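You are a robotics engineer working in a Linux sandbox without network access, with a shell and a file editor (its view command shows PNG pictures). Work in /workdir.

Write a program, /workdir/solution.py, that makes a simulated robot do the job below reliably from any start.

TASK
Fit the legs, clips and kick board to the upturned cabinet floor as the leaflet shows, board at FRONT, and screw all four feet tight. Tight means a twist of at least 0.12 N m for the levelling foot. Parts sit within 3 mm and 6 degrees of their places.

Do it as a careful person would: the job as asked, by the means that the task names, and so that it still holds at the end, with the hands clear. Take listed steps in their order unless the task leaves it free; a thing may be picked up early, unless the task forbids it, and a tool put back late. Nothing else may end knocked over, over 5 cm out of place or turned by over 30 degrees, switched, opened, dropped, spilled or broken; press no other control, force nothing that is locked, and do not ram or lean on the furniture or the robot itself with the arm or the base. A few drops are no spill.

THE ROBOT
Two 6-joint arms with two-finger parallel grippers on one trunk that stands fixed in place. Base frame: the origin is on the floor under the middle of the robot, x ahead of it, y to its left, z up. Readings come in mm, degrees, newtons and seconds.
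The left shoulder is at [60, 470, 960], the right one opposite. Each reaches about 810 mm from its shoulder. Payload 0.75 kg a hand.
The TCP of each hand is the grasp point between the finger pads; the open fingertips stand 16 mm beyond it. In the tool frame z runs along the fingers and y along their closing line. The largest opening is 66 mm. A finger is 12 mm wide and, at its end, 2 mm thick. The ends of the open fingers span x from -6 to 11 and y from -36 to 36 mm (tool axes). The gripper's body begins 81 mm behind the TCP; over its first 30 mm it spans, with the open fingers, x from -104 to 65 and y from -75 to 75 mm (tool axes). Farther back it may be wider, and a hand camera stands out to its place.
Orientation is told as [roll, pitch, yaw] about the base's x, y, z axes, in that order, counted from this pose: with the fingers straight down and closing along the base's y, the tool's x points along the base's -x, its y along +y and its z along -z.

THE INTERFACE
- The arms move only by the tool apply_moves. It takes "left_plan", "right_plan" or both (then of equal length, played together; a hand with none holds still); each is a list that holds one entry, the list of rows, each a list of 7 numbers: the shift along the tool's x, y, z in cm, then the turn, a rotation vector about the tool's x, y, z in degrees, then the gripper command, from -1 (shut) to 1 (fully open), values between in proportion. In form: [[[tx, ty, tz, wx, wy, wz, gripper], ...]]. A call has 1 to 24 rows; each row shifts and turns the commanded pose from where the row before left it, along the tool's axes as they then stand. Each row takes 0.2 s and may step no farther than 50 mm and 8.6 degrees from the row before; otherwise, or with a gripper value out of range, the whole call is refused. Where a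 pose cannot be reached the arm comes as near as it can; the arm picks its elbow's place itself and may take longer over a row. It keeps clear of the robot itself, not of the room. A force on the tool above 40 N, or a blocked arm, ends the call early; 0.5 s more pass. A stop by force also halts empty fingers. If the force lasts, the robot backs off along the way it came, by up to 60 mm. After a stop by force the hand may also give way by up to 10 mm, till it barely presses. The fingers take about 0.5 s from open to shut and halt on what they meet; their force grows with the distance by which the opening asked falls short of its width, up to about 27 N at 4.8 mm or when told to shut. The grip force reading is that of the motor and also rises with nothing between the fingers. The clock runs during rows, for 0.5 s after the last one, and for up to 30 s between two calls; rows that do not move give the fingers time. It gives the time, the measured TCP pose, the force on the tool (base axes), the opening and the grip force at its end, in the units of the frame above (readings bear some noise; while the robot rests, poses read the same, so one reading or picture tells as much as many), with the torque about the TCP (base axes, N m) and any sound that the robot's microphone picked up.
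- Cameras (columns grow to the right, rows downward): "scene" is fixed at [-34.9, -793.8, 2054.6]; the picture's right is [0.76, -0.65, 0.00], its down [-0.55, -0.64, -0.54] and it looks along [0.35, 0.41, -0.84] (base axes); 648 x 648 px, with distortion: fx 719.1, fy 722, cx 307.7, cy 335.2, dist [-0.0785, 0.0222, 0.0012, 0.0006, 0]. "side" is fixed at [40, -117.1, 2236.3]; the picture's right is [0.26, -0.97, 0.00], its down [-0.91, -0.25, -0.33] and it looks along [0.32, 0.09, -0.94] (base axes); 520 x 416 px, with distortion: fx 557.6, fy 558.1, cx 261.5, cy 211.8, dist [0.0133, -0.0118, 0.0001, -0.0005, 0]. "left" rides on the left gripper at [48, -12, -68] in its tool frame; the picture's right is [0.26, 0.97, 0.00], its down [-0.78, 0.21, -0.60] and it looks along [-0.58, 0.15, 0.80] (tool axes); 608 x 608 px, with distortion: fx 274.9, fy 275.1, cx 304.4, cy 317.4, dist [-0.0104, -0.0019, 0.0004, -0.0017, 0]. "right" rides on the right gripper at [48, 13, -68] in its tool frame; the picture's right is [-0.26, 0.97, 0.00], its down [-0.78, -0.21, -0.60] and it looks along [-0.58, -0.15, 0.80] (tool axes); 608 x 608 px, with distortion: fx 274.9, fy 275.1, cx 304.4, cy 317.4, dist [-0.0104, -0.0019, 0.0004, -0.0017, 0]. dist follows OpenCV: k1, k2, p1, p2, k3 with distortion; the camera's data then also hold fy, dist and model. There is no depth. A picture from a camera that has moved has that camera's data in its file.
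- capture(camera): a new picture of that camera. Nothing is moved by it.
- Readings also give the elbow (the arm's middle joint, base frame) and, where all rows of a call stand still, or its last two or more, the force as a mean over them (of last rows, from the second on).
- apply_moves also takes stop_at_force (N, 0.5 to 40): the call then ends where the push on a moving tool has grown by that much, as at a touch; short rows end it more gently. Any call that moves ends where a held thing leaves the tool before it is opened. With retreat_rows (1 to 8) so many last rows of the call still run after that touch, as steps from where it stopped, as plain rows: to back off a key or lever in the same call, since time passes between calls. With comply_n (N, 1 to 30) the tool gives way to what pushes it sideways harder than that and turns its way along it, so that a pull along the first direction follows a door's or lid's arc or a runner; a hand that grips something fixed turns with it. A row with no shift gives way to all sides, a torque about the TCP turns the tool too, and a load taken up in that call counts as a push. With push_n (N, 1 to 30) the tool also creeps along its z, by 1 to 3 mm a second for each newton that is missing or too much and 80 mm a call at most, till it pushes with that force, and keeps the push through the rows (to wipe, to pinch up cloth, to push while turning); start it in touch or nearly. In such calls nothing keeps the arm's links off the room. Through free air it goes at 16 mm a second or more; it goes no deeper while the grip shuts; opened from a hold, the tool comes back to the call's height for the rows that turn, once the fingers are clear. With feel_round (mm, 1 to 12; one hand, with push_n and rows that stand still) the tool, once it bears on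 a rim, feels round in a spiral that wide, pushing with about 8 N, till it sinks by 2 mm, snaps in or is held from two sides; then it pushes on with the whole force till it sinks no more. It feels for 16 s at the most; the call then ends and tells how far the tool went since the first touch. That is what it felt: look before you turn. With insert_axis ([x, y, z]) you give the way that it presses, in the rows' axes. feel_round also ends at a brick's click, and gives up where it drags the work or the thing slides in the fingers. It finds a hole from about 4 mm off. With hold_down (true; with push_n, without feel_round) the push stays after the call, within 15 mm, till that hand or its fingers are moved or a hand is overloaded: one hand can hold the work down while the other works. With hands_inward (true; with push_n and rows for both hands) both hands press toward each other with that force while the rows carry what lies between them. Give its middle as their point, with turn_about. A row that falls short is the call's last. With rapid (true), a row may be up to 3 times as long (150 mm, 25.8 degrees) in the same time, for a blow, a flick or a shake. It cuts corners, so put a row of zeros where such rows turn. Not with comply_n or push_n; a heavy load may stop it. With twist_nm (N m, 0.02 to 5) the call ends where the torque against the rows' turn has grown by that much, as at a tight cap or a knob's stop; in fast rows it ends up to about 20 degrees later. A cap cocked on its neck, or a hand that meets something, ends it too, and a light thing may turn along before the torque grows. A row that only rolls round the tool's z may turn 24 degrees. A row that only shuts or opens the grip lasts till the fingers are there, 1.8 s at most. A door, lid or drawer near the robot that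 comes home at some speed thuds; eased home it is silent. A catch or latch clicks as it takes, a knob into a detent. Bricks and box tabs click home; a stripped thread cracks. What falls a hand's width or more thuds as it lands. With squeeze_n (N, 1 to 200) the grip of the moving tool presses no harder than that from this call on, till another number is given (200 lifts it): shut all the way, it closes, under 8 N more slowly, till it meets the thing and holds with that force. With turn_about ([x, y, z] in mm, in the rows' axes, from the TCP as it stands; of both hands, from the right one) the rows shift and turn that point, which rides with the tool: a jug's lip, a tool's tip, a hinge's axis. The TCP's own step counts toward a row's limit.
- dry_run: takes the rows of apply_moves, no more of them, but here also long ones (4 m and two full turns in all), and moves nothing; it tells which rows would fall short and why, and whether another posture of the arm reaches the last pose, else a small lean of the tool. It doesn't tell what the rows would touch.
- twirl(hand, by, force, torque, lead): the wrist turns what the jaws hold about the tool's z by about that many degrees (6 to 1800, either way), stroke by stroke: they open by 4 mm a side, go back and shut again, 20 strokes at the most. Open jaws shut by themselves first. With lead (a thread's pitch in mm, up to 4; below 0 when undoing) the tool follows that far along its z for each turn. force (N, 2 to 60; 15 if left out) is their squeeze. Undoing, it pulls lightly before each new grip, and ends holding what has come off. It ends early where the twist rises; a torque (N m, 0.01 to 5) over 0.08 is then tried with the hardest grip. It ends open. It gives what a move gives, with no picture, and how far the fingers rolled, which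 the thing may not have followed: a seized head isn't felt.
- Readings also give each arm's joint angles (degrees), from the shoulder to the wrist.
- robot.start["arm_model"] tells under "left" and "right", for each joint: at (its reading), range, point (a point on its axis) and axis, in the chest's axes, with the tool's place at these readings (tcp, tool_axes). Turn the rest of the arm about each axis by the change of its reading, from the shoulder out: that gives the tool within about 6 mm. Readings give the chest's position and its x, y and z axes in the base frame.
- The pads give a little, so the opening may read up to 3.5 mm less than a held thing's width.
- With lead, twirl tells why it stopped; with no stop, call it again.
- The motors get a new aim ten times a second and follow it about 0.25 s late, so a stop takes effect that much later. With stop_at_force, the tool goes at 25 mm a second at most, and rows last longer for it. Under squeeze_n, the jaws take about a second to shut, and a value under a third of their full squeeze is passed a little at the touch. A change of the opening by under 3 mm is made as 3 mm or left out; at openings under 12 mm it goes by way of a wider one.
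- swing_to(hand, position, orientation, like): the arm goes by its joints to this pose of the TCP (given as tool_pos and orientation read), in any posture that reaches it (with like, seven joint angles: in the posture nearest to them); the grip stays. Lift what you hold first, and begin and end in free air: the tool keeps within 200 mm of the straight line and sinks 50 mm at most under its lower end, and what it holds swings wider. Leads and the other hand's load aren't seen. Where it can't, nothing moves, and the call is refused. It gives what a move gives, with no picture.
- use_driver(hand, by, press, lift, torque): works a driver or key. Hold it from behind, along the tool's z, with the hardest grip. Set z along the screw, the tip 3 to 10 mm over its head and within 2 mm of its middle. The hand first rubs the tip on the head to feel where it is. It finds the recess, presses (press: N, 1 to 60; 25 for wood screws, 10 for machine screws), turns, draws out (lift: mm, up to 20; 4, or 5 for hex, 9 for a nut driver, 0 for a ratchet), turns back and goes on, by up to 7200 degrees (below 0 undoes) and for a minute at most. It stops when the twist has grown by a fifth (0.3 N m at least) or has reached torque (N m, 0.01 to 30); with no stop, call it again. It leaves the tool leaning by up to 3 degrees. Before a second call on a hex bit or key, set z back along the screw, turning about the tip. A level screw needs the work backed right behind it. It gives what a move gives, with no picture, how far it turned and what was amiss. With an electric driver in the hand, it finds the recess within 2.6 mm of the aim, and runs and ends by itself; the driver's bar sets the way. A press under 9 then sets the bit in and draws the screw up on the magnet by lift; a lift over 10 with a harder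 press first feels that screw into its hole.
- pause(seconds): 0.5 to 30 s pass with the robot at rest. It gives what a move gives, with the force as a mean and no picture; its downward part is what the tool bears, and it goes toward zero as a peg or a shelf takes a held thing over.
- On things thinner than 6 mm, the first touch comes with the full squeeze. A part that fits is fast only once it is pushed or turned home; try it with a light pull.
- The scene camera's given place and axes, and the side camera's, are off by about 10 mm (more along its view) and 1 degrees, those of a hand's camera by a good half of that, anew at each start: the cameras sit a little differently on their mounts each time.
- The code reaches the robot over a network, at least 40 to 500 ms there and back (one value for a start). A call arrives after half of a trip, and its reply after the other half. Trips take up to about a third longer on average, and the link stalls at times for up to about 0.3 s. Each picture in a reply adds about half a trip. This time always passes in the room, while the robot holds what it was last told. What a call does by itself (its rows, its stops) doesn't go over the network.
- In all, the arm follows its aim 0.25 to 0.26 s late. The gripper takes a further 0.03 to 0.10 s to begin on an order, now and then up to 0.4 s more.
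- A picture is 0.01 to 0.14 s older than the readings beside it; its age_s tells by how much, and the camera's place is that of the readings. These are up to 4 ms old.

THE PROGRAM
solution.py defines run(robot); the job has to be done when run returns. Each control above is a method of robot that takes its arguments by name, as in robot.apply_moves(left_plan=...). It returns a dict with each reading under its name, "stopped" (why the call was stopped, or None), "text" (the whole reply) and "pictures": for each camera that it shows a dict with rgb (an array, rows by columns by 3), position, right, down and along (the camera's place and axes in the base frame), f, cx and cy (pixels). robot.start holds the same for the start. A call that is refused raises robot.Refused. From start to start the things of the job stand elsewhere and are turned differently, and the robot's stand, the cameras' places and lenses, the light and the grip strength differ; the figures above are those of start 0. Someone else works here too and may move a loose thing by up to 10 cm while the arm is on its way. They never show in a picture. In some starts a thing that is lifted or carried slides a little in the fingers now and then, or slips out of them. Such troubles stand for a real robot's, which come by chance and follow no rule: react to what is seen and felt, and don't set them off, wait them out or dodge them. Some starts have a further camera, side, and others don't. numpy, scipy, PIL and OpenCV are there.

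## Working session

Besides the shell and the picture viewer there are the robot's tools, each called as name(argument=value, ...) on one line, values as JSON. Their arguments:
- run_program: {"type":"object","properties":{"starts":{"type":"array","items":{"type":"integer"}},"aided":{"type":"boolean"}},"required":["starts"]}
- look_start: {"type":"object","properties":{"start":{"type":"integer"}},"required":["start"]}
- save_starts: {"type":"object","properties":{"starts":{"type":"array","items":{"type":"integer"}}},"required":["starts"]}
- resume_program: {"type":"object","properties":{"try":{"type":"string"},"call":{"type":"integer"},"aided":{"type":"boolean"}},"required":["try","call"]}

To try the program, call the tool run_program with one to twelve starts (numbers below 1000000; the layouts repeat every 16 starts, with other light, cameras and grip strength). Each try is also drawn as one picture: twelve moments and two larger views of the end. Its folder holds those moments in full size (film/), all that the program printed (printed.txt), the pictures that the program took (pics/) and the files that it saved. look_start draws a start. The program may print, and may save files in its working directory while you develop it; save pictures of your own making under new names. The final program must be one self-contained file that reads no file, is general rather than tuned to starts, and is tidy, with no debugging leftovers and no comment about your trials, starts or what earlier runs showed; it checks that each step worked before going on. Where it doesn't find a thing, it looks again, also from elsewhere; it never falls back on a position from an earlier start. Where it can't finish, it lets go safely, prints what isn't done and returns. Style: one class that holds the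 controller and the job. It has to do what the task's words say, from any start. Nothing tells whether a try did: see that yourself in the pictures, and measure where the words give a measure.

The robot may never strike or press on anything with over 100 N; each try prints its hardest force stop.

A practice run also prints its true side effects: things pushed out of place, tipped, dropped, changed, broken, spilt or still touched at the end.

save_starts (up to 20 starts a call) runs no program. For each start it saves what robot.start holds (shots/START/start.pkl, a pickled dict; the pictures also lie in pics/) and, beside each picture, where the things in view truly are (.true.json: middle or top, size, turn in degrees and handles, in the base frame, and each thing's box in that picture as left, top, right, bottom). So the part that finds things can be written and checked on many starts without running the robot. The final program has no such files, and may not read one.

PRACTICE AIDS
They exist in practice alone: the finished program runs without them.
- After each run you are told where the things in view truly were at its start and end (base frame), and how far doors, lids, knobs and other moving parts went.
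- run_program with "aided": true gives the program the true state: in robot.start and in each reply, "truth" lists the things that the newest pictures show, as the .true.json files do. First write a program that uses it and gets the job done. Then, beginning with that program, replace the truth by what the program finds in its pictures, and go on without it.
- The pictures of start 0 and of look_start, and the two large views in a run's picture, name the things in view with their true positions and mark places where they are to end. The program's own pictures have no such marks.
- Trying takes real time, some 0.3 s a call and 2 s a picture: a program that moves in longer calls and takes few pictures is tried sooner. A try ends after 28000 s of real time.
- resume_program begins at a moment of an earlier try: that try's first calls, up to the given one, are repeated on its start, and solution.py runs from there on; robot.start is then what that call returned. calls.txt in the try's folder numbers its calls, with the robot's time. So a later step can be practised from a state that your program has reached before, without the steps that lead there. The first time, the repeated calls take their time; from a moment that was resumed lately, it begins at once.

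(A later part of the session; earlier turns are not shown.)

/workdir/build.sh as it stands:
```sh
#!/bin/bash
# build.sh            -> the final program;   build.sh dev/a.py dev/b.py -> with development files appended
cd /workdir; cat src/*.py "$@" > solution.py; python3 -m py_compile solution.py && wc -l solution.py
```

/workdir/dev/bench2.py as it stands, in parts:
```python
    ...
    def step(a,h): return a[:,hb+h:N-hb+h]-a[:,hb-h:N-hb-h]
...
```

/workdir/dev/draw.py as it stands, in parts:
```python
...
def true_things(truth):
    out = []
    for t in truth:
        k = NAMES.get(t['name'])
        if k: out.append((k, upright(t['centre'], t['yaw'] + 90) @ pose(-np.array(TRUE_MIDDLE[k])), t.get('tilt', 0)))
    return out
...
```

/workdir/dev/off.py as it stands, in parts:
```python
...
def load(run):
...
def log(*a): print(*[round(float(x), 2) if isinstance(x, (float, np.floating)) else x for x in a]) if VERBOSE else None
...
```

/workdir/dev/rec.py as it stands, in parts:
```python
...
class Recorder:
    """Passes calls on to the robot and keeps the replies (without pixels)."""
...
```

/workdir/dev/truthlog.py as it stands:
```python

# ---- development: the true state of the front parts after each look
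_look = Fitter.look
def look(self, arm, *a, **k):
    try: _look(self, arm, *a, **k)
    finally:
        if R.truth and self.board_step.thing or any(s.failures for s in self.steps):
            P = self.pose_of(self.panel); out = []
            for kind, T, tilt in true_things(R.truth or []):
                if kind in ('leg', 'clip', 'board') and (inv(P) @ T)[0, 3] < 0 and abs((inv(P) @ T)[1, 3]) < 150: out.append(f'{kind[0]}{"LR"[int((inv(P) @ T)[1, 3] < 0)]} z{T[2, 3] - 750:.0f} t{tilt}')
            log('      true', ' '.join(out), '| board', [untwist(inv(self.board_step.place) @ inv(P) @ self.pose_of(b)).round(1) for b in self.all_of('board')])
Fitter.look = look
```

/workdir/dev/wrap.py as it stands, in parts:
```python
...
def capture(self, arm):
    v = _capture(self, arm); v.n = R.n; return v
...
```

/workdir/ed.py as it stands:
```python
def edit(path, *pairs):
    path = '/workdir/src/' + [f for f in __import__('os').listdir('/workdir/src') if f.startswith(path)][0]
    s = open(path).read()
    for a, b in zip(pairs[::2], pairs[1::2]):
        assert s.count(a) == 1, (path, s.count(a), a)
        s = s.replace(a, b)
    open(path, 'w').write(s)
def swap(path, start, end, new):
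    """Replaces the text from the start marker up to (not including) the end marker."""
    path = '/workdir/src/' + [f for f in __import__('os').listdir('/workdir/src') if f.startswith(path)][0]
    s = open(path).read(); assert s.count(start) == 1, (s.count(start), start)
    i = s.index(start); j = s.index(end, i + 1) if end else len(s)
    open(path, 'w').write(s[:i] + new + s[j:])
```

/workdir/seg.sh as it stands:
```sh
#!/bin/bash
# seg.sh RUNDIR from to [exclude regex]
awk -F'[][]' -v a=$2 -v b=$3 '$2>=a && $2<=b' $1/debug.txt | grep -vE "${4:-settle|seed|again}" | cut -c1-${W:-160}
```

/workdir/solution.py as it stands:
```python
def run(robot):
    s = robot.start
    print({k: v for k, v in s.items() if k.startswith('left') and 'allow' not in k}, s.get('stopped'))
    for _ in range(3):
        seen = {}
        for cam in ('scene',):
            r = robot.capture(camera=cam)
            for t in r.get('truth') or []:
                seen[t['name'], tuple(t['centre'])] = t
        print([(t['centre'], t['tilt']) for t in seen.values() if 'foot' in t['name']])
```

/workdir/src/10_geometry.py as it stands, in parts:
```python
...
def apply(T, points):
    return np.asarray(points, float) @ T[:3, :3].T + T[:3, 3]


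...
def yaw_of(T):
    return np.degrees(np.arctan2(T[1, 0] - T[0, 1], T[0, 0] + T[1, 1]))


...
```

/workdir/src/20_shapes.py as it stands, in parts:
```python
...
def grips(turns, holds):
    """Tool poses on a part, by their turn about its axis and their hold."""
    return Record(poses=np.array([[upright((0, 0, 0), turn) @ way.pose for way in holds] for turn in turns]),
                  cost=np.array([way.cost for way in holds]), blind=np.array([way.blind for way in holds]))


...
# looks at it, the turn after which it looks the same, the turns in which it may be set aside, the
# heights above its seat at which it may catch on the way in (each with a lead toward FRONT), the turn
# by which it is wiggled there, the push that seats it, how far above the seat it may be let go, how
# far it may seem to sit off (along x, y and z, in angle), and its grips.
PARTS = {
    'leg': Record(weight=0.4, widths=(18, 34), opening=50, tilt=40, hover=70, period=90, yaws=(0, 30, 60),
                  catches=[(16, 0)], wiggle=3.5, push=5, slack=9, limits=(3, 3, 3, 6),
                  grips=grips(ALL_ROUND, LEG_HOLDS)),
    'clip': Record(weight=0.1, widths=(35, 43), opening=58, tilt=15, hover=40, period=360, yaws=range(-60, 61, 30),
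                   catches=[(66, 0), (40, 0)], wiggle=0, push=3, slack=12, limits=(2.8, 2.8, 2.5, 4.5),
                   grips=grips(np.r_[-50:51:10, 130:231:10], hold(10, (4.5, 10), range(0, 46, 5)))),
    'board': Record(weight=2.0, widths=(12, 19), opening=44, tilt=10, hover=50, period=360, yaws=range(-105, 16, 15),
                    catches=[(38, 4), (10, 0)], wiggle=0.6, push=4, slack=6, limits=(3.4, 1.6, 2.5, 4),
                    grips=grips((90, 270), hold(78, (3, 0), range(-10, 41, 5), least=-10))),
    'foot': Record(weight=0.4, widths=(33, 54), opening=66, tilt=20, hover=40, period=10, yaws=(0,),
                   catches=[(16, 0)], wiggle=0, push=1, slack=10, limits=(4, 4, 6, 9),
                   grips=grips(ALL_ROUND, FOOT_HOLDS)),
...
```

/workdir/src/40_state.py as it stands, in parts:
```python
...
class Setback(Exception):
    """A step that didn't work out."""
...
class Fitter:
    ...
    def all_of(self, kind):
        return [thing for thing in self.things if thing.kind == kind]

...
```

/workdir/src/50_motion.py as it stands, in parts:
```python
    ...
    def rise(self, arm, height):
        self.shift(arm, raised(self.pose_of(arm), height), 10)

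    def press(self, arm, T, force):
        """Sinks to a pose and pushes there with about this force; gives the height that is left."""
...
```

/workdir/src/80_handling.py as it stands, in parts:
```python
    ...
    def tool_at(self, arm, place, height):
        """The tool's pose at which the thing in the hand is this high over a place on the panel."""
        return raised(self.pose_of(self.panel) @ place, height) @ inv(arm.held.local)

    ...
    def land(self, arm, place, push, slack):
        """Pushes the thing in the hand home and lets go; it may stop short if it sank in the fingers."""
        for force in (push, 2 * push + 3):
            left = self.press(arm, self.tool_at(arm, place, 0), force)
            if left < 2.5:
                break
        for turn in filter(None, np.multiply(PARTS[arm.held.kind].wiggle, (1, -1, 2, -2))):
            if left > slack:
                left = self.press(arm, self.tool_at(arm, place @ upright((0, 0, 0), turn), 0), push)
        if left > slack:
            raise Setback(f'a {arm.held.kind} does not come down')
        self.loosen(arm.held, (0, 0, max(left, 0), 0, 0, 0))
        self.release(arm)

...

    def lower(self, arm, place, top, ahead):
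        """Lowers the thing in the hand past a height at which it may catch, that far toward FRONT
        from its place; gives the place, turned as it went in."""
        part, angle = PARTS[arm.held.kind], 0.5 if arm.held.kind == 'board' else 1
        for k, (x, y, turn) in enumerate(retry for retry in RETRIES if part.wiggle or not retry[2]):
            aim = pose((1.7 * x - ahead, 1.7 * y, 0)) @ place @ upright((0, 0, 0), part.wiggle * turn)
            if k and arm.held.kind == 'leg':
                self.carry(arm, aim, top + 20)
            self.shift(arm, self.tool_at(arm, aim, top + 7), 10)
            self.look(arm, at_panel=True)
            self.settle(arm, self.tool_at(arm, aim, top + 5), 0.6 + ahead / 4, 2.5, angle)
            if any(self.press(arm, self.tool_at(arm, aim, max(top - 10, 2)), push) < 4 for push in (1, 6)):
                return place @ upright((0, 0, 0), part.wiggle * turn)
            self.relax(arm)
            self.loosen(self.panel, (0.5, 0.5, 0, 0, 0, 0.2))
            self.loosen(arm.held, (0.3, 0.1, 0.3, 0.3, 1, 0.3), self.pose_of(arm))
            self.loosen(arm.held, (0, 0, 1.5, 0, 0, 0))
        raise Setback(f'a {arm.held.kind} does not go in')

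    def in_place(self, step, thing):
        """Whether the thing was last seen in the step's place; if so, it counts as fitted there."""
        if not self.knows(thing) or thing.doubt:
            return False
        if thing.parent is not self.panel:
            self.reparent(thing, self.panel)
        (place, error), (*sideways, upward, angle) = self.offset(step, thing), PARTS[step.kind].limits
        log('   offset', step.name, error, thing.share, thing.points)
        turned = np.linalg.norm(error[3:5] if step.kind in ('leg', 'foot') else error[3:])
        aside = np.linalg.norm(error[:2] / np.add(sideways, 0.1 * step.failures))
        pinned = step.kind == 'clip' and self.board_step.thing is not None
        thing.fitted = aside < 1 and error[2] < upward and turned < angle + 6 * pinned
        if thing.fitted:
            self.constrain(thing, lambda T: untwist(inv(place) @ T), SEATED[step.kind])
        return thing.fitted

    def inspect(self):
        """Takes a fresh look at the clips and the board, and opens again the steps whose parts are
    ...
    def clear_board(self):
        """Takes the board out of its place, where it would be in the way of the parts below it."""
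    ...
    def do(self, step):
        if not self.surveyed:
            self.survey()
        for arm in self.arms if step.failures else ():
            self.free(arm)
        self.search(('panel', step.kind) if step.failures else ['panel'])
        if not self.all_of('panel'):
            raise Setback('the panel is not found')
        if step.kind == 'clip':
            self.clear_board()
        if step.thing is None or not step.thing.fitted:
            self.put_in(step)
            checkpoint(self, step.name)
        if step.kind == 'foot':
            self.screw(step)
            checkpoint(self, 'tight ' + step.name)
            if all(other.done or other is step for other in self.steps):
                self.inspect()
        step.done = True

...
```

```bash
cd /workdir && grep -E '\| .*\| ' /tmp/s21.txt | sed 's/.*| //; s/ =>.*//' | sort -n | awk '{printf "%s; ", $0}'; echo; echo; grep -vE '\| .*\| ' /tmp/s21.txt | sed 's/.*\] //; s/ =>.*//' | awk '{printf "%s; ", $0}' | cut -c1-900; W=200 ./seg.sh runs/033_start1006 1052 1075
```

```text
-3.2(5) -0.9(-6); -3.2(6) -1.2(6); -3.1(-1) -1.4(-2); -3.1(1) -1.3(10); -2.9(2) -1.5(-5); -2.9(5) -0.8(-4); -2.9(7) -0.7(-4); -2.8(10) -0.8(10); -2.8(2) -0.9(-2); -2.7(-0) -0.8(-4); -2.5(-0) -0.5(4); -2.5(1) -0.5(-1); -2.5(1) -1.0(-2); -2.5(3) -0.6(-0); -2.5(3) -0.7(3); -2.5(4) -0.6(8); -2.5(7) -0.5(12); -2.5(8) -0.5(4); -2.4(1) -0.4(6); -2.4(1) -0.5(-1); -2.4(2) -0.4(8); -2.4(5) -0.4(6); -2.4(7) -0.3(-2); -2.4(7) -0.4(6); -2.4(8) -0.1(-6); -2.3(0) -0.3(-5); -2.3(2) -0.5(-0); -2.3(3) -0.4(4); -2.3(5) -0.2(1); -2.3(6) -0.3(-1); -2.3(9) -0.4(8); -2.2(-0) -0.4(-4); -2.2(-1) -0.4(-6); -2.2(4) -0.2(4); -2.2(6) -0.3(-6); -2.2(6) -0.4(11); -2.2(6) 0.1(-4); -2.2(8) 0.2(-1); -2.1(-2) 0.5(-7); -2.1(4) -0.3(-2); -2.1(7) 1.5(-4); -2.1(9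) 0.0(3); -2.0(4) -0.6(-2); -2.0(4) 0.1(-3); -2.0(6) 0.1(-2); -2.0(8) -0.1(-0); -2.0(9) -0.1(9); -1.9(-1) 0.0(6); -1.9(2) -0.0(-4); -1.9(2) 0.2(-3); -1.9(3) -0.2(7); -1.9(3) -0.5(11); -1.9(4) -1.0(7); -1.9(6) -0.1(-3); -1.8(0) 0.2(-4); -1.8(2) -0.6(-5); -1.8(2) -0.6(5); -1.8(2) 0.1(9); -1.8(3) -1.7(7); -1.8(8) 0.5(5); -1.7(-0) 0.2(6); -1.7(10) 0.5(-1); -1.7(2) -0.0(-3); -1.7(2) 0.1(8); -1.7(4) 0.3(-4); -1.7(6) 0.4(6); -1.6(1) 0.5(-2); -1.5(0) 0.4(8); -1.5(1) -0.5(-6); -1.5(2) -0.5(1); -1.5(6) 0.5(3); -1.4(3) -0.1(3); -1.3(4) 0.7(8); -1.3(5) -0.1(-5); -1.2(2) -0.0(10); -0.8(-1) 0.9(12); -0.7(1) -0.2(6); -0.7(2) 0.1(4); -0.6(3) 0.8(5); -0.4(3) 1.1(3); -0.1(3) -0.2(4); 0.0(-6) 0.1(-1); 5.7(13) 2.1(11) 3.9(14) 2.7(18); 

0.3(0); 0.3(6); 0.5(4); -0.1(5); 0.1(1); 0.4(-0); 0.3(-4); 0.1(7); 0.3(13); ; SETBACK the panel is not where it was; 0.6(-3); 0.3(7); 0.1(-4); 0.2(6); 0.2(5); 0.3(0); 0.3(12); 1.3(10); 0.5(-4); 0.1(3); 0.4(10); 0.1(6); 1.0(11); 0.2(-7); -5.2(1); -1.0(-5); -0.2(3); 0.1(6); -0.0(5); -0.0(0); -0.1(8); -0.1(5); 0.1(5); 0.2(8); 0.1(-0); 0.4(4); -0.0(10); -0.2(12); -0.4(12); 0.6(-0); -0.1(12); -0.4(-3); -0.1(5); 0.2(6); -0.1(6); 0.3(1); -0.1(8); 0.3(6); -0.2(0); 
[1052]   look 1052 right 0.5s pa0:1.00/68 bo9H:0.93/42 re10:0.97/63 fo12:0.69/49
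[1052]        in hand [  10.17   -0.03   78.74  125.09 -124.56   -5.52]
[1052]       true lR z22 t0 lL z22 t0 cL z42 t0 cR z42 t0 bR z31 t1 | board [array([-1.7,  7.9, 12.2, -0.3,  1.9, -0.7])]
[1052]    like 1.89
[1052] CHECKPOINT held_front_board call 1052 time 2940.9
[1054]   look 1054 right 0.8s pa0:0.99/131 fo6:0.90/20 bo9H:0.98/42
[1054]        in hand [  10.14   -0.11   78.75  125.24 -124.49   -5.57]
[1054]       true lR z22 t0 lL z22 t0 cL z42 t0 cR z42 t0 bR z118 t1 | board [array([ 0.4, -1.8, 98.8,  0.1, -0.5, -0.2])]
[1056]   look 1056 right 0.5s pa0:0.96/102 bo9H:0.95/40 fo12:1.00/25
[1056]        in hand [  10.13   -0.25   78.76  125.31 -124.53   -5.66]
[1056]       true lR z22 t0 lL z22 t0 cL z42 t0 cR z42 t0 bR z74 t1 | board [array([-0.4, -2. , 54.9, -0.4,  0. , -0.3])]
[1058]   look 1058 right 0.7s pa0:0.97/94 cl2:1.00/17 bo9H:0.93/41 re10:0.92/25 fo12:0.64/44
[1058]        in hand [  10.15   -0.35   78.75  125.35 -124.55   -5.75]
[1058]       true lR z22 t0 lL z22 t0 cL z42 t0 cR z42 t0 bR z62 t1 | board [array([-3.5, -1.7, 43.2, -0.1, -0.1, -0.1])]
[1059]    pressed [ 1.27 -6.08  0.58] [-14.1, -12.7, -3.5]
[1061]   look 1061 right 0.6s pa0:1.00/74 bo9H:0.95/42 re10:0.91/74 fo12:0.79/47
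[1061]        in hand [  10.17   -0.43   78.75  125.38 -124.58   -5.81]
[1061]       true lR z22 t0 lL z22 t0 cL z42 t0 cR z42 t0 bR z34 t1 | board [array([-2.3,  0.4, 15.5, -0.1,  0.1,  0.1])]
[1063]    pressed [1.44 5.67 0.66] [2.2, 2.0, 12.9]
[1064]    pressed [1.45 2.13 0.31] [-16.6, -12.7, 10.7]
[1065]    pressed [0.89 3.94 0.38] [0.7, 2.0, 13.6]
[1066]    pressed [1.68 2.73 0.43] [-17.4, -12.8, 17.9]
[1069] inspect right 8.67
[1071]   look 1071 right 21.9s pa0:0.90/396 cl1:0.95/22 cl2:0.99/74 le3:1.00/24 le4:0.95/43 fo6:0.89/84 fo8:0.92/49 bo9:0.10/125? re10:0.88/107 fo11:0.92/63 fo12:0.83/104
[1071]       true lR z22 t0 lL z22 t0 cL z42 t0 cR z42 t0 bR z-21 t102 | board [array([-0.3,  2.3,  3.2,  0.3, -0.3,  0.4])]
[1071] inspect left 9.17
[1074]   look 1074 left 19.3s pa0:0.82/458 cl1:0.85/95 cl2:0.95/75 le4:0.97/40 le5:0.73/22 fo6:0.87/102 le7:0.76/21 fo8:0.79/108 bo9:0.09/152?? re10:0.82/74 fo11:0.86/22 fo12:0.99/79
[1074]       true lR z22 t0 lL z22 t0 cL z42 t0 cR z42 t0 bR z-21 t102 | board [array([-0.3,  2.3,  3.2,  0.3, -0.3,  0.4])]
[1074] SETBACK the front board does not sit right
```

```bash
cd /workdir && cat > dev/s22.py <<'EOF'
"""the clips' turns when the board is first taken: belief and truth"""
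exec(open('/workdir/dev/off.py').read())
import re
rows=[]
for run in sorted(glob.glob('runs/02[3-7]_*')+glob.glob('runs/03[367]_*')):
    cps=sorted(glob.glob(run+'/cp_*held_front_board.pkl'))
    if not cps: continue
    n,d=pickle.load(open(cps[0],'rb')); f=Fitter.__new__(Fitter); f.__dict__.update(d)
    try: e=[(yaw_of(s.thing.local),*(apply(s.thing.local,(-EYE,0,0))-apply(s.place,(-EYE,0,0)))[:2]) for s in f.clip_steps]
    except AttributeError: continue
    L=pickle.load(open(run+'/log.pkl','rb')); tr={}
    for k in range(n,min(n+8,len(L))):
        tt=true_things(L[k].get('reply',{}).get('truth') or []); P=[T for a,T,_ in tt if a=='panel']
        for a,T,_ in tt:
            if a=='clip' and P: U=inv(P[0])@T; tr.setdefault(U[1,3]>0,yaw_of(U))
    rows.append([e[0][0],e[1][0],e[1][2]-e[0][2],e[1][1]-e[0][1],tr.get(False,np.nan),tr.get(True,np.nan)])
    if abs(rows[-1][2])>1.8 or abs(rows[-1][4]-rows[-1][5])>3: print(run[5:],np.round(rows[-1],1))
R=np.array(rows); print(len(R),'mean',np.nanmean(R,0),'std',np.nanstd(R,0),'max',np.nanmax(np.abs(R),0))
print('belief-truth',np.nanmean(R[:,:2]-R[:,4:],0),np.nanstd(R[:,:2]-R[:,4:],0))
EOF
python3 dev/s22.py; grep -h "offset front .* clip" runs/03[367]_*/debug.txt | wc -l;  grep -B1 -h "SETBACK the front .* clip does not sit" runs/02[3-7]_*/debug.txt runs/03[367]_*/debug.txt | grep offset | cut -c1-120;  sed 's/.*\] | //; s/ |.*//' /tmp/s21.txt | grep -v '=>' | sort -n | tail -12 | tr '\n' ';'
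```

```text
023_start54 [ 0.   3.6 -1.8 -0.3  0.   4. ]
024_start78 [-0.4  1.8 -2.  -0.6 -1.   1. ]
025_start79 [-0.3 -4.1  2.2 -0.2  0.  -4. ]
033_start1015 [-3.9  0.  -1.9 -0.6 -3.   0. ]
037_start1038 [-0.3 -1.3  2.1 -0.8  0.  -1. ]
76 mean [-0.32 -0.03 -0.01  0.01 -0.17 -0.12] std [0.62 0.76 0.77 0.52 0.66 0.83] max [3.85 4.13 2.23 1.33 3.   4.  ]
belief-truth [-0.15  0.08] [0.47 0.53]
177
[229]    offset front left clip [-0.67 -0.26  0.95 -0.07 -1.44 -5.67] 0.89 110
[214]    offset front right clip [ 0.62  0.07  0.77  0.76 -1.72  6.89] 0.87 108
[235]    offset front left clip [-0.11  0.63  0.59 -0.44 -0.19  5.71] 0.95 104
[248]    offset front left clip [-0.12 -0.02  0.85 -0.09  0.5   6.05] 0.69 116
[253]    offset front left clip [ 0.17 -0.09  0.73 -0.28 -0.85 -9.51] 0.82 108
[281]    offset front left clip [ -0.81  -0.05   1.09  -0.51  -1.3  -12.35] 0.84 116
[355]    offset front right clip [-0.12 -0.95  0.34  0.64 -0.51 -5.29] 0.86 103
[328]    offset front left clip [-0.5   0.65  0.24 -0.01 -0.85 -7.07] 0.77 111
[188]    offset front left clip [-0.02 -0.53  0.68 -0.37 -1.32  4.3 ] 0.89 114
[210]    offset front right clip [ 0.37  0.3   0.73  1.63 -0.07 -5.29] 0.85 107
[208]    offset front left clip [ 0.   -0.29  1.17 -0.66 -1.44  5.94] 0.85 116
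[268]    offset front left clip [ 0.3  -0.25  0.55 -0.58 -0.64  4.81] 0.91 96
-1.9(-1);-1.9(2);-1.8(-1);-1.7(-4);-1.5(2);-1.4(-10);-0.3(-2);-0.2(2);0.8(-3);1.1(-2);4.0(-3) -16.6(0);4.8(-1) -2.2(4);
```

```bash
cd /workdir && grep -h "offset front .* clip" runs/02[5-7]_*/debug.txt runs/03[367]_*/debug.txt -A1 | grep -B1 CHECKPOINT | grep offset | python3 -c "
import sys,re,numpy as np
T=[]
for l in sys.stdin:
    v=[float(x) for x in re.findall(r'-?\d+\.?\d*(?:e-?\d+)?',l.split('clip')[1])]; T.append((np.linalg.norm(v[3:6]),abs(v[5])))
T=np.array(T); print(len(T)); print(np.round(T[np.argsort(T[:,0])][-16:],1).tolist())"
cat > /tmp/e.py <<'EOF'
from ed import *
edit('20', '''# heights above its seat at which it may catch on the way in (each with a lead toward FRONT), the turn
# by which it is wiggled there, the push that seats it, how far above the seat it may be let go, how
# far it may seem to sit off (along x, y and z, in angle), and its grips.
''', '''# heights above its seat at which it may catch on the way in (each with a lead toward FRONT and the
# height below which it is past), the turn by which it is wiggled there, the push that seats it, how far
# above the seat it may be let go, how far it may seem to sit off (along x, y and z, in angle), and its grips.
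''', 'catches=[(16, 0)], wiggle=3.5', 'catches=[(16, 0, 10)], wiggle=3.5',
'catches=[(66, 0), (40, 0)], wiggle=0, push=3, slack=12, limits=(2.8, 2.8, 2.5, 4.5)',
'catches=[(66, 0, 60), (40, 0, 34)], wiggle=0, push=3, slack=12, limits=(2.8, 2.8, 2.5, 3)',
'catches=[(38, 4), (10, 0)], wiggle=0.6, push=4, slack=6,', 'catches=[(38, 4, 32), (10, 0, 3)], wiggle=0.6, push=4, slack=2,',
'catches=[(16, 0)], wiggle=0, push=1', 'catches=[(16, 0, 10)], wiggle=0, push=1')
edit('80', '''        if left > slack:
            raise Setback(f'a {arm.held.kind} does not come down')
''', '''        if left > slack:
            self.rise(arm, 15)
            raise Setback(f'a {arm.held.kind} does not come down')
''', '''    def lower(self, arm, place, top, ahead):
''', '''    def lower(self, arm, place, top, ahead, past):
''', '''        part, angle = PARTS[arm.held.kind], 0.5 if arm.held.kind == 'board' else 1
''', '''        part, angle, low = PARTS[arm.held.kind], 0.5 if arm.held.kind == 'board' else 1, max(top - 10, 2)
''', '''            if any(self.press(arm, self.tool_at(arm, aim, max(top - 10, 2)), push) < 4 for push in (1, 6)):
''', '''            if any(low + self.press(arm, self.tool_at(arm, aim, low), push) < past for push in (1, 6)):
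''', '''        raise Setback(f'a {arm.held.kind} does not go in')
''', '''        self.rise(arm, 15)
        raise Setback(f'a {arm.held.kind} does not go in')
''', '''        thing.fitted = aside < 1 and error[2] < upward and turned < angle + 6 * pinned
''', '''        thing.fitted = aside < 1 and error[2] < upward and turned < angle + 0.25 * step.failures + 7.5 * pinned
''', '''            self.clear_board()
        if step.thing is None or''', '''            self.clear_board()
        elif step.kind == 'board' and step.failures and not any(map(self.near_seat, self.all_of('board'))):
            self.inspect()
            if not all(clip.done for clip in self.clip_steps):
                return
        if step.thing is None or''')
EOF
PYTHONPATH=/workdir python3 /tmp/e.py; grep -n "catches" src/*; ls runs/037_start10*/cp_*left_clip.pkl
```

```text
113
[[1.5, 0.1], [1.5, 0.0], [1.6, 0.8], [1.6, 0.2], [1.6, 0.4], [1.6, 0.2], [1.7, 0.5], [1.7, 0.8], [1.7, 0.2], [1.8, 0.9], [2.0, 1.8], [2.7, 1.7], [2.9, 1.2], [3.1, 0.7], [3.9, 3.6], [4.3, 4.2]]
src/20_shapes.py:3:# Each material has a colour for its sides and one for its top, which catches more light.
src/20_shapes.py:247:                  catches=[(16, 0, 10)], wiggle=3.5, push=5, slack=9, limits=(3, 3, 3, 6),
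src/20_shapes.py:250:                   catches=[(66, 0, 60), (40, 0, 34)], wiggle=0, push=3, slack=12, limits=(2.8, 2.8, 2.5, 3),
src/20_shapes.py:253:                    catches=[(38, 4, 32), (10, 0, 3)], wiggle=0.6, push=4, slack=2, limits=(3.4, 1.6, 2.5, 4),
src/20_shapes.py:256:                   catches=[(16, 0, 10)], wiggle=0, push=1, slack=10, limits=(4, 4, 6, 9),
src/80_handling.py:301:            self.carry(arm, aim, part.catches[0][0] + 20)
src/80_handling.py:302:            for catch in part.catches:
runs/037_start1027/cp_0231_held_front_left_clip.pkl
runs/037_start1027/cp_0251_front_left_clip.pkl
runs/037_start1028/cp_0227_held_front_left_clip.pkl
runs/037_start1028/cp_0246_front_left_clip.pkl
runs/037_start1029/cp_0187_held_front_left_clip.pkl
runs/037_start1029/cp_0221_held_front_left_clip.pkl
runs/037_start1029/cp_0226_front_left_clip.pkl
runs/037_start1030/cp_0232_held_front_left_clip.pkl
runs/037_start1030/cp_0258_front_left_clip.pkl
runs/037_start1031/cp_0237_held_front_left_clip.pkl
runs/037_start1031/cp_0254_front_left_clip.pkl
runs/037_start1032/cp_0232_held_front_left_clip.pkl
runs/037_start1032/cp_0253_front_left_clip.pkl
runs/037_start1033/cp_0191_held_front_left_clip.pkl
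runs/037_start1033/cp_0209_front_left_clip.pkl
runs/037_start1034/cp_0178_held_front_left_clip.pkl
runs/037_start1034/cp_0196_front_left_clip.pkl
runs/037_start1037/cp_0267_held_front_left_clip.pkl
runs/037_start1037/cp_0283_front_left_clip.pkl
runs/037_start1038/cp_0250_held_front_left_clip.pkl
runs/037_start1038/cp_0281_held_front_left_clip.pkl
runs/037_start1038/cp_0286_front_left_clip.pkl
runs/037_start1039/cp_0241_held_front_left_clip.pkl
runs/037_start1039/cp_0266_front_left_clip.pkl
runs/037_start1040/cp_0218_held_front_left_clip.pkl
runs/037_start1040/cp_0241_front_left_clip.pkl
```

```bash
cd /workdir && cat > dev/bed2.py <<'EOF'

# ---- development: the board's pins are aimed beside the eyes, once or for a whole attempt
import glob
MODES = {1034: ((-1.3, 0, 2.1), 1), 1033: ((-1.3, 0, -2.1), 1), 1040: ((0, 2.7, 0), 1), 1028: ((-1.3, 0, 2.1), 8), 1029: ((0, -2.4, 1.2), 2), 1027: ((1.3, 0, 2.1), 1)}
def begin(robot):
    global R, MODE
    R = Recorder(robot)
    for path in glob.glob('/workdir/runs/037_*/cp_*[0-9]_front_left_clip.pkl'):
        n, d = pickle.load(open(path, 'rb'))
        if abs(d['reading']['time'] - robot.start['time']) < 3 and np.abs(np.subtract(d['reading']['left_tool_pos'], robot.start['left_tool_pos'])).max() < 1:
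            f = Fitter.__new__(Fitter); R.n = n; f.__dict__.update(d); f.robot = R; MODE = list(MODES[int(path.split('start')[1][:4])])
            f.steps = [s for s in f.steps if s.kind != 'foot']
            log('resumed', path, MODE); return f
_lower = Fitter.lower
def lower(self, arm, place, top, *a):
    global RETRIES
    keep = RETRIES
    if arm.held.kind == 'board' and top == 10 and MODE[1]:
        RETRIES = [MODE[0]] * MODE[1] + keep[MODE[1]:]; MODE[1] = 0
    try: return _lower(self, arm, place, top, *a)
    finally: RETRIES = keep
Fitter.lower = lower
_press = Fitter.press
def press(self, arm, T, force):
    left = _press(self, arm, T, force)
    tr = self.robot.capture(camera='scene').get('truth') or []
    log('      TRUE', force, [(t['name'][-5:], t['centre'], t['yaw'], t['tilt']) for t in tr if 'kick' in t['name']])
    return left
Fitter.press = press
EOF
./build.sh dev/rec.py dev/wrap.py dev/truthlog.py dev/bed2.py; cat dev/rec.py
```

```text
2279 solution.py


# ======================================================================== development only
import pickle, time, traceback, sys, os
np.set_printoptions(precision=2, suppress=True, linewidth=200)


class Recorder:
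    """Passes calls on to the robot and keeps the replies (without pixels)."""
    def __init__(s, robot):
        s.r = robot; s.Refused = robot.Refused; s.start = robot.start; s.n = 0
        s.log = [dict(name='start', args={}, reply=s.strip(robot.start))]
        s.truth = robot.start.get('truth')
    def strip(s, r):
        r = dict(r); r['pictures'] = {c: {k: v for k, v in p.items() if k != 'rgb'} for c, p in r.get('pictures', {}).items()}
        return r
    def __getattr__(s, name):
        def call(**k):
            s.n += 1
            try: r = getattr(s.r, name)(**k)
            except s.Refused as e:
                log('!! refused', name, e); s.log.append(dict(name=name, args=k, refused=str(e))); raise
            s.log.append(dict(name=name, args=k, reply=s.strip(r)))
            if r.get('truth'): s.truth = r['truth']
            if r.get('stopped'): log('!! stopped:', r['stopped'])
            for key in r:
                if 'reach' in key or 'sound' in key or 'heard' in key: log('!!', key, r[key])
            return r
        return call
    def save(s): pickle.dump(s.log, open('log.pkl', 'wb'))
```

resume_program(try="037_start1034", call=196, aided=true)

```text
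start 1034: the program ran to its end; ended at 591 s after 60 calls; force stops 0; side effects: none; picture: runs/042_start1034/film.png
truly, at the start (base frame, mm): cabinet floor panel middle [538.0, 47.0, 769.0], turned -87.0 degrees; cabinet leg middle [372.0, -175.0, 793.0], turned -85.0 degrees; cabinet leg middle [420.0, -250.0, 793.0], turned -95.0 degrees; cabinet leg middle [435.0, -176.0, 793.0], turned -89.0 degrees; cabinet leg middle [513.0, -153.0, 793.0], turned -84.0 degrees; kick board clip middle [388.0, 358.0, 757.0], turned -82.0 degrees; kick board clip middle [514.0, 345.0, 757.0], turned -77.0 degrees; oak kick board middle [497.0, 251.0, 804.0], turned -179.0 degrees; levelling foot middle [580.0, -149.0, 768.0], turned -86.0 degrees; levelling foot middle [584.0, -264.0, 768.0], turned -102.0 degrees; levelling foot middle [710.0, -157.0, 768.0], turned -83.0 degrees; levelling foot middle [663.0, -235.0, 768.0], turned -96.0 degrees; board rest middle [497.0, 257.0, 763.0], turned -179.0 degrees; bearing ring middle [430.0, 475.0, 754.0], turned -90.0 degrees; cartridge nut middle [520.0, 475.0, 759.0], turned -90.0 degrees; plinth leaflet middle [817.0, 155.0, 883.0], turned -87.0 degrees
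truly, at the end (base frame, mm): cabinet floor panel middle [538.0, 46.0, 769.0], turned -86.0 degrees; cabinet leg middle [619.0, 157.0, 815.0], turned 5.0 degrees; cabinet leg middle [632.0, -53.0, 815.0], turned -86.0 degrees; cabinet leg middle [473.0, 147.0, 815.0], turned 4.0 degrees; cabinet leg middle [487.0, -62.0, 815.0], turned -86.0 degrees; kick board clip middle [461.0, 146.0, 799.0], turned -84.0 degrees; kick board clip middle [474.0, -63.0, 799.0], turned -85.0 degrees; oak kick board middle [434.0, 39.0, 814.0], turned -87.0 degrees; levelling foot middle [647.0, -148.0, 768.0], turned -81.0 degrees; levelling foot middle [584.0, -264.0, 768.0], turned -102.0 degrees; levelling foot middle [710.0, -157.0, 768.0], turned -83.0 degrees; levelling foot middle [663.0, -235.0, 768.0], turned -96.0 degrees; bearing ring middle [430.0, 475.0, 754.0], turned -90.0 degrees; bearing ring middle [430.0, 560.0, 754.0], turned -90.0 degrees; cartridge nut middle [520.0, 475.0, 759.0], turned -90.0 degrees; faucet cartridge middle [518.0, 560.0, 782.0], turned -90.0 degrees
Setback with the front board: the front board does not sit right.
All parts are in place and all feet are tight.
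calls 256 time 590.9 undone [] failures 1
```

```bash
cd /workdir && grep -vE 'in hand|  true |settle' runs/042_start1034/debug.txt | cut -c1-220 | sed -n 8,60p
```

```text
[198]    approach [-0.01 -0.17 -0.    0.01  0.01  0.01] 40.0
[201]   look 201 left 0.5s pa0:0.94/83 cl2:0.75/63 bo4:0.81/113 re5:0.69/77
[205]    width 15.6 33.3
[207]   look 207 left 0.4s pa0:0.97/88 cl2:0.89/70 bo4H:0.92/59 re5:0.95/42
[207]    like 8.12
[207] CHECKPOINT held_front_board call 207 time 478.4
[209]   look 209 left 0.5s pa0:0.98/169 cl3:0.81/91 bo4H:0.92/62 le6:0.47/36 le10:0.82/22
[211]   look 211 left 0.5s pa0:0.97/106 cl3:0.79/56 bo4H:0.98/63
[213]   look 213 left 0.4s pa0:0.98/97 cl3:0.88/50 bo4H:0.98/63
[216]    pressed [ 1.17 -3.82  0.09] [4.2, -2.0, 2.1]
[217]       TRUE 1 [(' clip', [462.0, 146.0, 799.0], -87.0, 0), (' clip', [475.0, -64.0, 799.0], -85.0, 0), ('board', [430.0, 37.0, 838.0], -86.0, 1)]
[219]   look 219 left 0.4s pa0:1.00/76 bo4H:0.97/63
[220]    pressed [ 1.47 -1.58  0.57] [-6.0, 6.5, 1.4]
[221]       TRUE 1 [(' clip', [461.0, 146.0, 800.0], -84.0, 8), (' clip', [475.0, -64.0, 799.0], -83.0, 0), ('board', [433.0, 37.0, 814.0], -86.0, 0)]
[222]    pressed [0.73 0.05 0.46] [-6.3, 5.0, 7.8]
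[223]       TRUE 4 [(' clip', [461.0, 146.0, 800.0], -84.0, 7), (' clip', [475.0, -64.0, 799.0], -83.0, 0), ('board', [433.0, 37.0, 814.0], -86.0, 1)]
[226] inspect right 9.59
[229]     again board -16.6 57.8 56.6 0.94
[229]   look 229 right 1.9s pa0:0.90/335 cl2:0.99/74 cl3:0.95/74 bo4:0.94/165 re5:0.71/234 le6:0.79/73 le8:0.85/26 le9:0.98/55
[229] inspect left 9.11
[232]     again board -14.2 41.8 38.4 0.87
[232]   look 232 left 2.8s pa0:0.96/427 fo1:1.00/28 cl2:0.95/63 cl3:0.98/63 bo4:0.87/141 re5:0.85/186 le6:0.92/37 fo7:0.88/107 le8:0.94/51 le9:0.85/74 le10:0.88/59 fo11:0.80/85 fo12:0.90/90
[232]    offset front right clip [-0.29 -0.59  0.14 -0.26 -0.48  2.44] 0.98 63
[232]    offset front left clip [-0.56 -0.11  0.09 -0.61 -0.02  2.53] 0.95 63
[232]    offset front board [-0.71 -2.06  0.05  0.01  0.05  0.1 ] 0.87 141
[232] SETBACK the front board does not sit right
[234] plan front board [428.26  34.38 768.04] left 1.64 tilt 10.0 z 78.52 None
[236]     again board -10.0 19.4 20.4 0.91
[236]     seed foot [323.  56.] 0.08 52
[236]   look 236 left 2.1s pa0:0.99/181 cl3:1.00/52 bo4:0.91/66 le6:0.88/50 fo11:0.80/94
[236]    approach [ 0.08 -0.14 -0.03 -0.02 -0.06  0.  ] 40.0
[239]     again board -10.0 6.8 0.8 0.64
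[239]     again board 15.0 0.8 17.8 0.96
[239]   look 239 left 1.9s pa0:0.99/103 cl3:0.96/47 bo4:0.96/47 le6:0.55/31
[243]    width 15.6 33.3
[243] CHECKPOINT held_front_board call 243 time 551.9
[245]    pressed [ 0.48 -0.26  0.33] [17.2, -19.8, -1.4]
[246]       TRUE 4 [(' clip', [461.0, 146.0, 799.0], -84.0, 0), (' clip', [474.0, -63.0, 799.0], -85.0, 0), ('board', [433.0, 39.0, 814.0], -87.0, 0)]
[249] inspect right 9.63
[252]     again board -16.3 56.2 62.2 0.98
[252]   look 252 right 2.1s pa0:0.95/340 cl2:0.97/74 cl3:0.92/73 bo4:0.98/163 re5:0.73/222 le6:0.79/71 le8:0.88/26 le9:0.93/56
[252] inspect left 9.34
[255]     again board -15.6 32.4 27.0 0.78
[255]     again board 22.5 27.0 52.8 0.94
[255]   look 255 left 3.4s pa0:0.96/295 cl2:0.96/70 cl3:0.95/74 bo4:0.94/156 re5:1.00/51 le6:0.89/47 le9:0.77/71 le10:0.84/25 fo11:0.86/113
[255]    offset front right clip [-0.64 -0.41 -0.04 -0.08 -0.15  1.23] 0.95 74
[255]    offset front left clip [-0.43  0.1   0.07 -0.38  0.25  2.18] 0.96 70
[255]    offset front board [-0.04 -0.72 -0.01 -0.03  0.07 -0.36] 0.94 156
[255] CHECKPOINT front_board call 255 time 582.6
```

resume_program(try="037_start1033", call=209, aided=true)

```text
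start 1033: the program ran to its end; ended at 657 s after 68 calls; force stops 4, the hardest at 40 N; side effects: none; picture: runs/043_start1033/film.png
truly, at the start (base frame, mm): cabinet floor panel middle [564.0, -10.0, 769.0], turned -82.0 degrees; cabinet leg middle [374.0, -103.0, 793.0], turned -80.0 degrees; cabinet leg middle [370.0, -196.0, 793.0], turned -85.0 degrees; cabinet leg middle [466.0, -225.0, 793.0], turned -97.0 degrees; cabinet leg middle [450.0, -316.0, 793.0], turned -81.0 degrees; kick board clip middle [501.0, 294.0, 757.0], turned -89.0 degrees; kick board clip middle [633.0, 309.0, 757.0], turned -99.0 degrees; oak kick board middle [509.0, 213.0, 804.0], turned 178.0 degrees; levelling foot middle [553.0, -218.0, 768.0], turned -96.0 degrees; levelling foot middle [589.0, -290.0, 768.0], turned -90.0 degrees; levelling foot middle [648.0, -221.0, 768.0], turned -89.0 degrees; levelling foot middle [675.0, -316.0, 768.0], turned -72.0 degrees; board rest middle [509.0, 220.0, 763.0], turned 178.0 degrees; bearing ring middle [430.0, 425.0, 754.0], turned -90.0 degrees; cartridge nut middle [520.0, 425.0, 759.0], turned -90.0 degrees
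truly, at the end (base frame, mm): cabinet floor panel middle [562.0, -12.0, 769.0], turned -82.0 degrees; cabinet leg middle [635.0, 105.0, 815.0], turned 8.0 degrees; cabinet leg middle [664.0, -103.0, 815.0], turned -82.0 degrees; cabinet leg middle [520.0, -124.0, 815.0], turned -82.0 degrees; cabinet leg middle [490.0, 84.0, 815.0], turned -82.0 degrees; kick board clip middle [478.0, 82.0, 799.0], turned -81.0 degrees; kick board clip middle [508.0, -126.0, 799.0], turned -80.0 degrees; oak kick board middle [458.0, -27.0, 814.0], turned -82.0 degrees; levelling foot middle [553.0, -218.0, 768.0], turned -96.0 degrees; levelling foot middle [589.0, -290.0, 768.0], turned -90.0 degrees; levelling foot middle [648.0, -221.0, 768.0], turned -89.0 degrees; levelling foot middle [675.0, -316.0, 768.0], turned -72.0 degrees; bearing ring middle [430.0, 425.0, 754.0], turned -90.0 degrees; bearing ring middle [430.0, 510.0, 754.0], turned -90.0 degrees; faucet cartridge middle [518.0, 510.0, 782.0], turned -90.0 degrees; cartridge nut middle [520.0, 425.0, 759.0], turned -90.0 degrees
All parts are in place and all feet are tight.
calls 277 time 656.5 undone [] failures 0
```

resume_program(try="037_start1028", call=246, aided=true)

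```text
start 1028: the program ran to its end; ended at 708 s after 67 calls; force stops 0; side effects: none; picture: runs/044_start1028/film.png
truly, at the start (base frame, mm): cabinet floor panel middle [524.0, -3.0, 769.0], turned -89.0 degrees; cabinet leg middle [420.0, -215.0, 793.0], turned -92.0 degrees; cabinet leg middle [416.0, -301.0, 793.0], turned -87.0 degrees; cabinet leg middle [511.0, -216.0, 793.0], turned -95.0 degrees; cabinet leg middle [505.0, -294.0, 793.0], turned -88.0 degrees; kick board clip middle [409.0, 321.0, 757.0], turned -89.0 degrees; kick board clip middle [612.0, 326.0, 757.0], turned -95.0 degrees; oak kick board middle [529.0, 199.0, 804.0], turned 179.0 degrees; levelling foot middle [581.0, -219.0, 768.0], turned -82.0 degrees; levelling foot middle [580.0, -309.0, 768.0], turned -82.0 degrees; levelling foot middle [747.0, -203.0, 768.0], turned -81.0 degrees; levelling foot middle [690.0, -294.0, 768.0], turned -113.0 degrees; board rest middle [530.0, 205.0, 763.0], turned 179.0 degrees; bearing ring middle [430.0, 425.0, 754.0], turned -90.0 degrees; cartridge nut middle [520.0, 425.0, 759.0], turned -90.0 degrees
truly, at the end (base frame, mm): cabinet floor panel middle [524.0, -3.0, 769.0], turned -89.0 degrees; cabinet leg middle [610.0, 104.0, 815.0], turned 1.0 degrees; cabinet leg middle [463.0, 100.0, 815.0], turned -89.0 degrees; cabinet leg middle [614.0, -106.0, 815.0], turned -89.0 degrees; cabinet leg middle [468.0, -109.0, 815.0], turned 1.0 degrees; kick board clip middle [456.0, -109.0, 799.0], turned -87.0 degrees; kick board clip middle [452.0, 100.0, 799.0], turned -88.0 degrees; oak kick board middle [419.0, -5.0, 814.0], turned -89.0 degrees; levelling foot middle [581.0, -219.0, 768.0], turned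 -82.0 degrees; levelling foot middle [580.0, -309.0, 768.0], turned -82.0 degrees; levelling foot middle [747.0, -203.0, 768.0], turned -81.0 degrees; levelling foot middle [690.0, -294.0, 768.0], turned -113.0 degrees; bearing ring middle [430.0, 425.0, 754.0], turned -90.0 degrees; bearing ring middle [430.0, 510.0, 754.0], turned -90.0 degrees; faucet cartridge middle [518.0, 510.0, 782.0], turned -90.0 degrees; cartridge nut middle [520.0, 425.0, 759.0], turned -90.0 degrees
Setback with the front board: the front board does not sit right.
All parts are in place and all feet are tight.
calls 313 time 707.6 undone [] failures 1
```

resume_program(try="037_start1040", call=241, aided=true)

```text
start 1040: the program ran to its end; ended at 796 s after 122 calls; force stops 0; side effects: none; picture: runs/045_start1040/film.png
truly, at the start (base frame, mm): cabinet floor panel middle [559.0, -24.0, 769.0], turned -92.0 degrees; cabinet leg middle [375.0, -182.0, 793.0], turned -89.0 degrees; cabinet leg middle [414.0, -253.0, 793.0], turned -71.0 degrees; cabinet leg middle [506.0, -218.0, 793.0], turned -86.0 degrees; cabinet leg middle [500.0, -291.0, 793.0], turned -103.0 degrees; kick board clip middle [498.0, 341.0, 757.0], turned -118.0 degrees; kick board clip middle [617.0, 315.0, 757.0], turned -62.0 degrees; oak kick board middle [499.0, 194.0, 804.0], turned 165.0 degrees; levelling foot middle [588.0, -225.0, 768.0], turned -110.0 degrees; levelling foot middle [593.0, -304.0, 768.0], turned -95.0 degrees; levelling foot middle [694.0, -227.0, 768.0], turned -84.0 degrees; levelling foot middle [702.0, -318.0, 768.0], turned -82.0 degrees; board rest middle [501.0, 201.0, 763.0], turned 165.0 degrees; bearing ring middle [430.0, 425.0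, 754.0], turned -90.0 degrees; cartridge nut middle [520.0, 425.0, 759.0], turned -90.0 degrees
truly, at the end (base frame, mm): cabinet floor panel middle [558.0, -24.0, 769.0], turned -92.0 degrees; cabinet leg middle [650.0, 79.0, 815.0], turned -2.0 degrees; cabinet leg middle [643.0, -131.0, 815.0], turned -91.0 degrees; cabinet leg middle [497.0, -126.0, 815.0], turned -92.0 degrees; cabinet leg middle [504.0, 83.0, 815.0], turned -92.0 degrees; kick board clip middle [485.0, -126.0, 799.0], turned -92.0 degrees; kick board clip middle [492.0, 84.0, 799.0], turned -92.0 degrees; oak kick board middle [455.0, -19.0, 814.0], turned -92.0 degrees; levelling foot middle [588.0, -225.0, 768.0], turned -110.0 degrees; levelling foot middle [593.0, -304.0, 768.0], turned -95.0 degrees; levelling foot middle [694.0, -227.0, 768.0], turned -84.0 degrees; levelling foot middle [702.0, -318.0, 768.0], turned -82.0 degrees; bearing ring middle [430.0, 425.0, 754.0], turned -90.0 degrees; bearing ring middle [430.0, 510.0, 754.0], turned -90.0 degrees; faucet cartridge middle [518.0, 510.0, 782.0], turned -90.0 degrees; cartridge nut middle [520.0, 425.0, 759.0], turned -90.0 degrees
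Setback with the front board: the front board does not sit right.
Setback with the front board: the front board does not sit right.
All parts are in place and all feet are tight.
calls 363 time 795.9 undone [] failures 2
```

```bash
cd /workdir && for r in 043_start1033 044_start1028 045_start1040; do echo $r; grep -E 'pressed|TRUE|SETBACK|offset|held' runs/$r/debug.txt | sed "s/(' clip', //g; s/('board', /B/; s/\.0//g" | cut -c1-150; done
```

```text
043_start1033
[224]    pressed [1.67 0.52 0.39] [4, -0.2, 6.8]
[225]       TRUE 1 [[479, 82, 799], -83, 0), [508, -126, 799], -82, 0), B[426, 247, 796], -113, 0)]
[241] CHECKPOINT held_front_board call 241 time 575.1
[258]    pressed [ 1.31 -4.64  0.4 ] [-7.4, 8.9, -1.3]
[259]       TRUE 1 [[479, 82, 799], -83, 0), [508, -126, 799], -82, 0), B[453, -27, 838], -82, 1)]
[264]    pressed [ 2.65 -21  0.67] [-10, 11.4, 1.2]
[265]       TRUE 1 [[479, 81, 799], -80, 0), [507, -126, 800], -80, 10), B[458, -28, 814], -83, 0)]
[266]    pressed [ 0.42 -0.37  0.23] [9.6, -10.7, -3.9]
[267]       TRUE 4 [[479, 81, 799], -80, 0), [507, -126, 800], -80, 7), B[458, -28, 814], -82, 0)]
[276]    offset front right clip [-0.72 -0.51 -03  0.11 -0.25  0.71] 0.94 68
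[276]    offset front left clip [-0.34 -0.25  08 -0.17  09  0.89] 0.95 61
[276]    offset front board [-0.84 -0.75  08  02  08 -0.17] 0.85 252
044_start1028
[256] CHECKPOINT held_front_board call 256 time 573.8
[267]    pressed [ 1.19 -4.25  0.53] [4.3, -5.1, 2.9]
[268]       TRUE 1 [[457, -109, 799], -89, 0), [452, 100, 799], -88, 0), B[414, -5, 837], -88, 1)]
[275]    pressed [ 1.62 -23  0.65] [8.3, -8.9, 6]
[276]       TRUE 1 [[456, -109, 799], -88, 0), [450, 100, 800], -88, 9), B[418, -6, 814], -88, 1)]
[277]    pressed [1.34 06 0.65] [-14.4, 18.6, 4.3]
[278]       TRUE 4 [[456, -109, 799], -88, 0), [452, 100, 799], -89, 0), B[420, -6, 814], -88, 2)]
[287]    offset front right clip [ 0.34  0.51  02 -0.13 -0.66  6.34] 1 35
[287]    offset front left clip [ 0.46 -0.22  08 -0.29  0.15  4.18] 0.95 63
[287]    offset front board [ 1.15 -3.39 -01 -01  06 -0.14] 0.93 135
[287] SETBACK the front board does not sit right
[300] CHECKPOINT held_front_board call 300 time 671.4
[302]    pressed [11 0.14 0.21] [14, -17, -3.2]
[303]       TRUE 4 [[456, -109, 799], -87, 0), [452, 100, 799], -88, 0), B[419, -5, 814], -89, 0)]
[312]    offset front right clip [-0.18  0.34 -05  0.   -0.38  0.87] 1 58
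[312]    offset front left clip [-04 -02  09 -07  0.24  0.28] 0.97 59
[312]    offset front board [-0.28 -0.11  02 -02  08 -06] 0.97 142
045_start1040
[259]    pressed [ 1.16 -0.8   0.36] [3.8, -4.2, 7.8]
[260]       TRUE 1 [[486, -126, 799], -92, 0), [492, 84, 799], -92, 0), B[381, 40, 796], -107, 1)]
[278] CHECKPOINT held_front_board call 278 time 612.8
[287]    pressed [ 1.59 -1.65  0.22] [1.6, 3.1, 1.8]
[288]       TRUE 1 [[486, -126, 799], -92, 0), [492, 84, 799], -92, 0), B[450, -21, 840], -92, 0)]
[292]    pressed [0.85 79 0.38] [-7.9, -8.8, 5.9]
[293]       TRUE 1 [[485, -126, 800], -93, 9), [491, 84, 800], -94, 10), B[454, -14, 823], -92, 0)]
[294]    pressed [1.   6.19 0.46] [-2.6, -1.6, 15.5]
[295]       TRUE 6 [[484, -126, 800], -93, 11), [491, 85, 800], -95, 11), B[454, -13, 822], -92, 1)]
[304]    pressed [ 1.36 -2.38  0.36] [-11.2, -12.7, -0.1]
[305]       TRUE 1 [[486, -126, 799], -93, 0), [492, 84, 799], -93, 0), B[453, -20, 814], -92, 0)]
[306]    pressed [ 2.49 -1.    0.4 ] [-1.3, -1.2, -6.2]
[307]       TRUE 4 [[485, -126, 799], -91, 0), [491, 84, 799], -90, 0), B[452, -21, 814], -92, 0)]
[315]    offset front right clip [-0.4  -09  0.12  0.31 -0.14  1.41] 0.98 65
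[315]    offset front left clip [-0.86  0.42  0.13 -0.15  0.18  2.29] 0.95 60
[315]    offset front board [-1.13 -1.59  08  0.    07  08] 0.88 138
[315] SETBACK the front board does not sit right
[327] CHECKPOINT held_front_board call 327 time 709.2
[329]    pressed [ 1.22 -0.16  0.13] [-0.9, -2.2, 11.5]
[330]       TRUE 4 [[485, -127, 799], -89, 0), [491, 83, 799], -89, 0), B[454, -21, 814], -92, 0)]
[338]    offset front right clip [-0.35 -06  0.1   0.21 -0.16  1.72] 0.98 60
[338]    offset front left clip [-0.71  0.47  0.12  07  0.28  2.4 ] 0.93 54
[338]    offset front board [ 0.17 -1.95  05 -01  0.1   04] 0.9 135
[338] SETBACK the front board does not sit right
[350] CHECKPOINT held_front_board call 350 time 763.6
[353]    pressed [1.21 0.16 0.17] [10.2, 9, 11.7]
[354]       TRUE 4 [[485, -126, 799], -91, 0), [492, 84, 799], -91, 0), B[453, -20, 814], -92, 0)]
[362]    offset front right clip [ 0.19  0.23 -01  04 -0.2  -0.97] 0.96 71
[362]    offset front left clip [-0.26  0.72  0.1   0.16  0.16 -0.29] 0.95 64
[362]    offset front board [ 0.81  0.79  02 -01  07  0.15] 0.95 165
```

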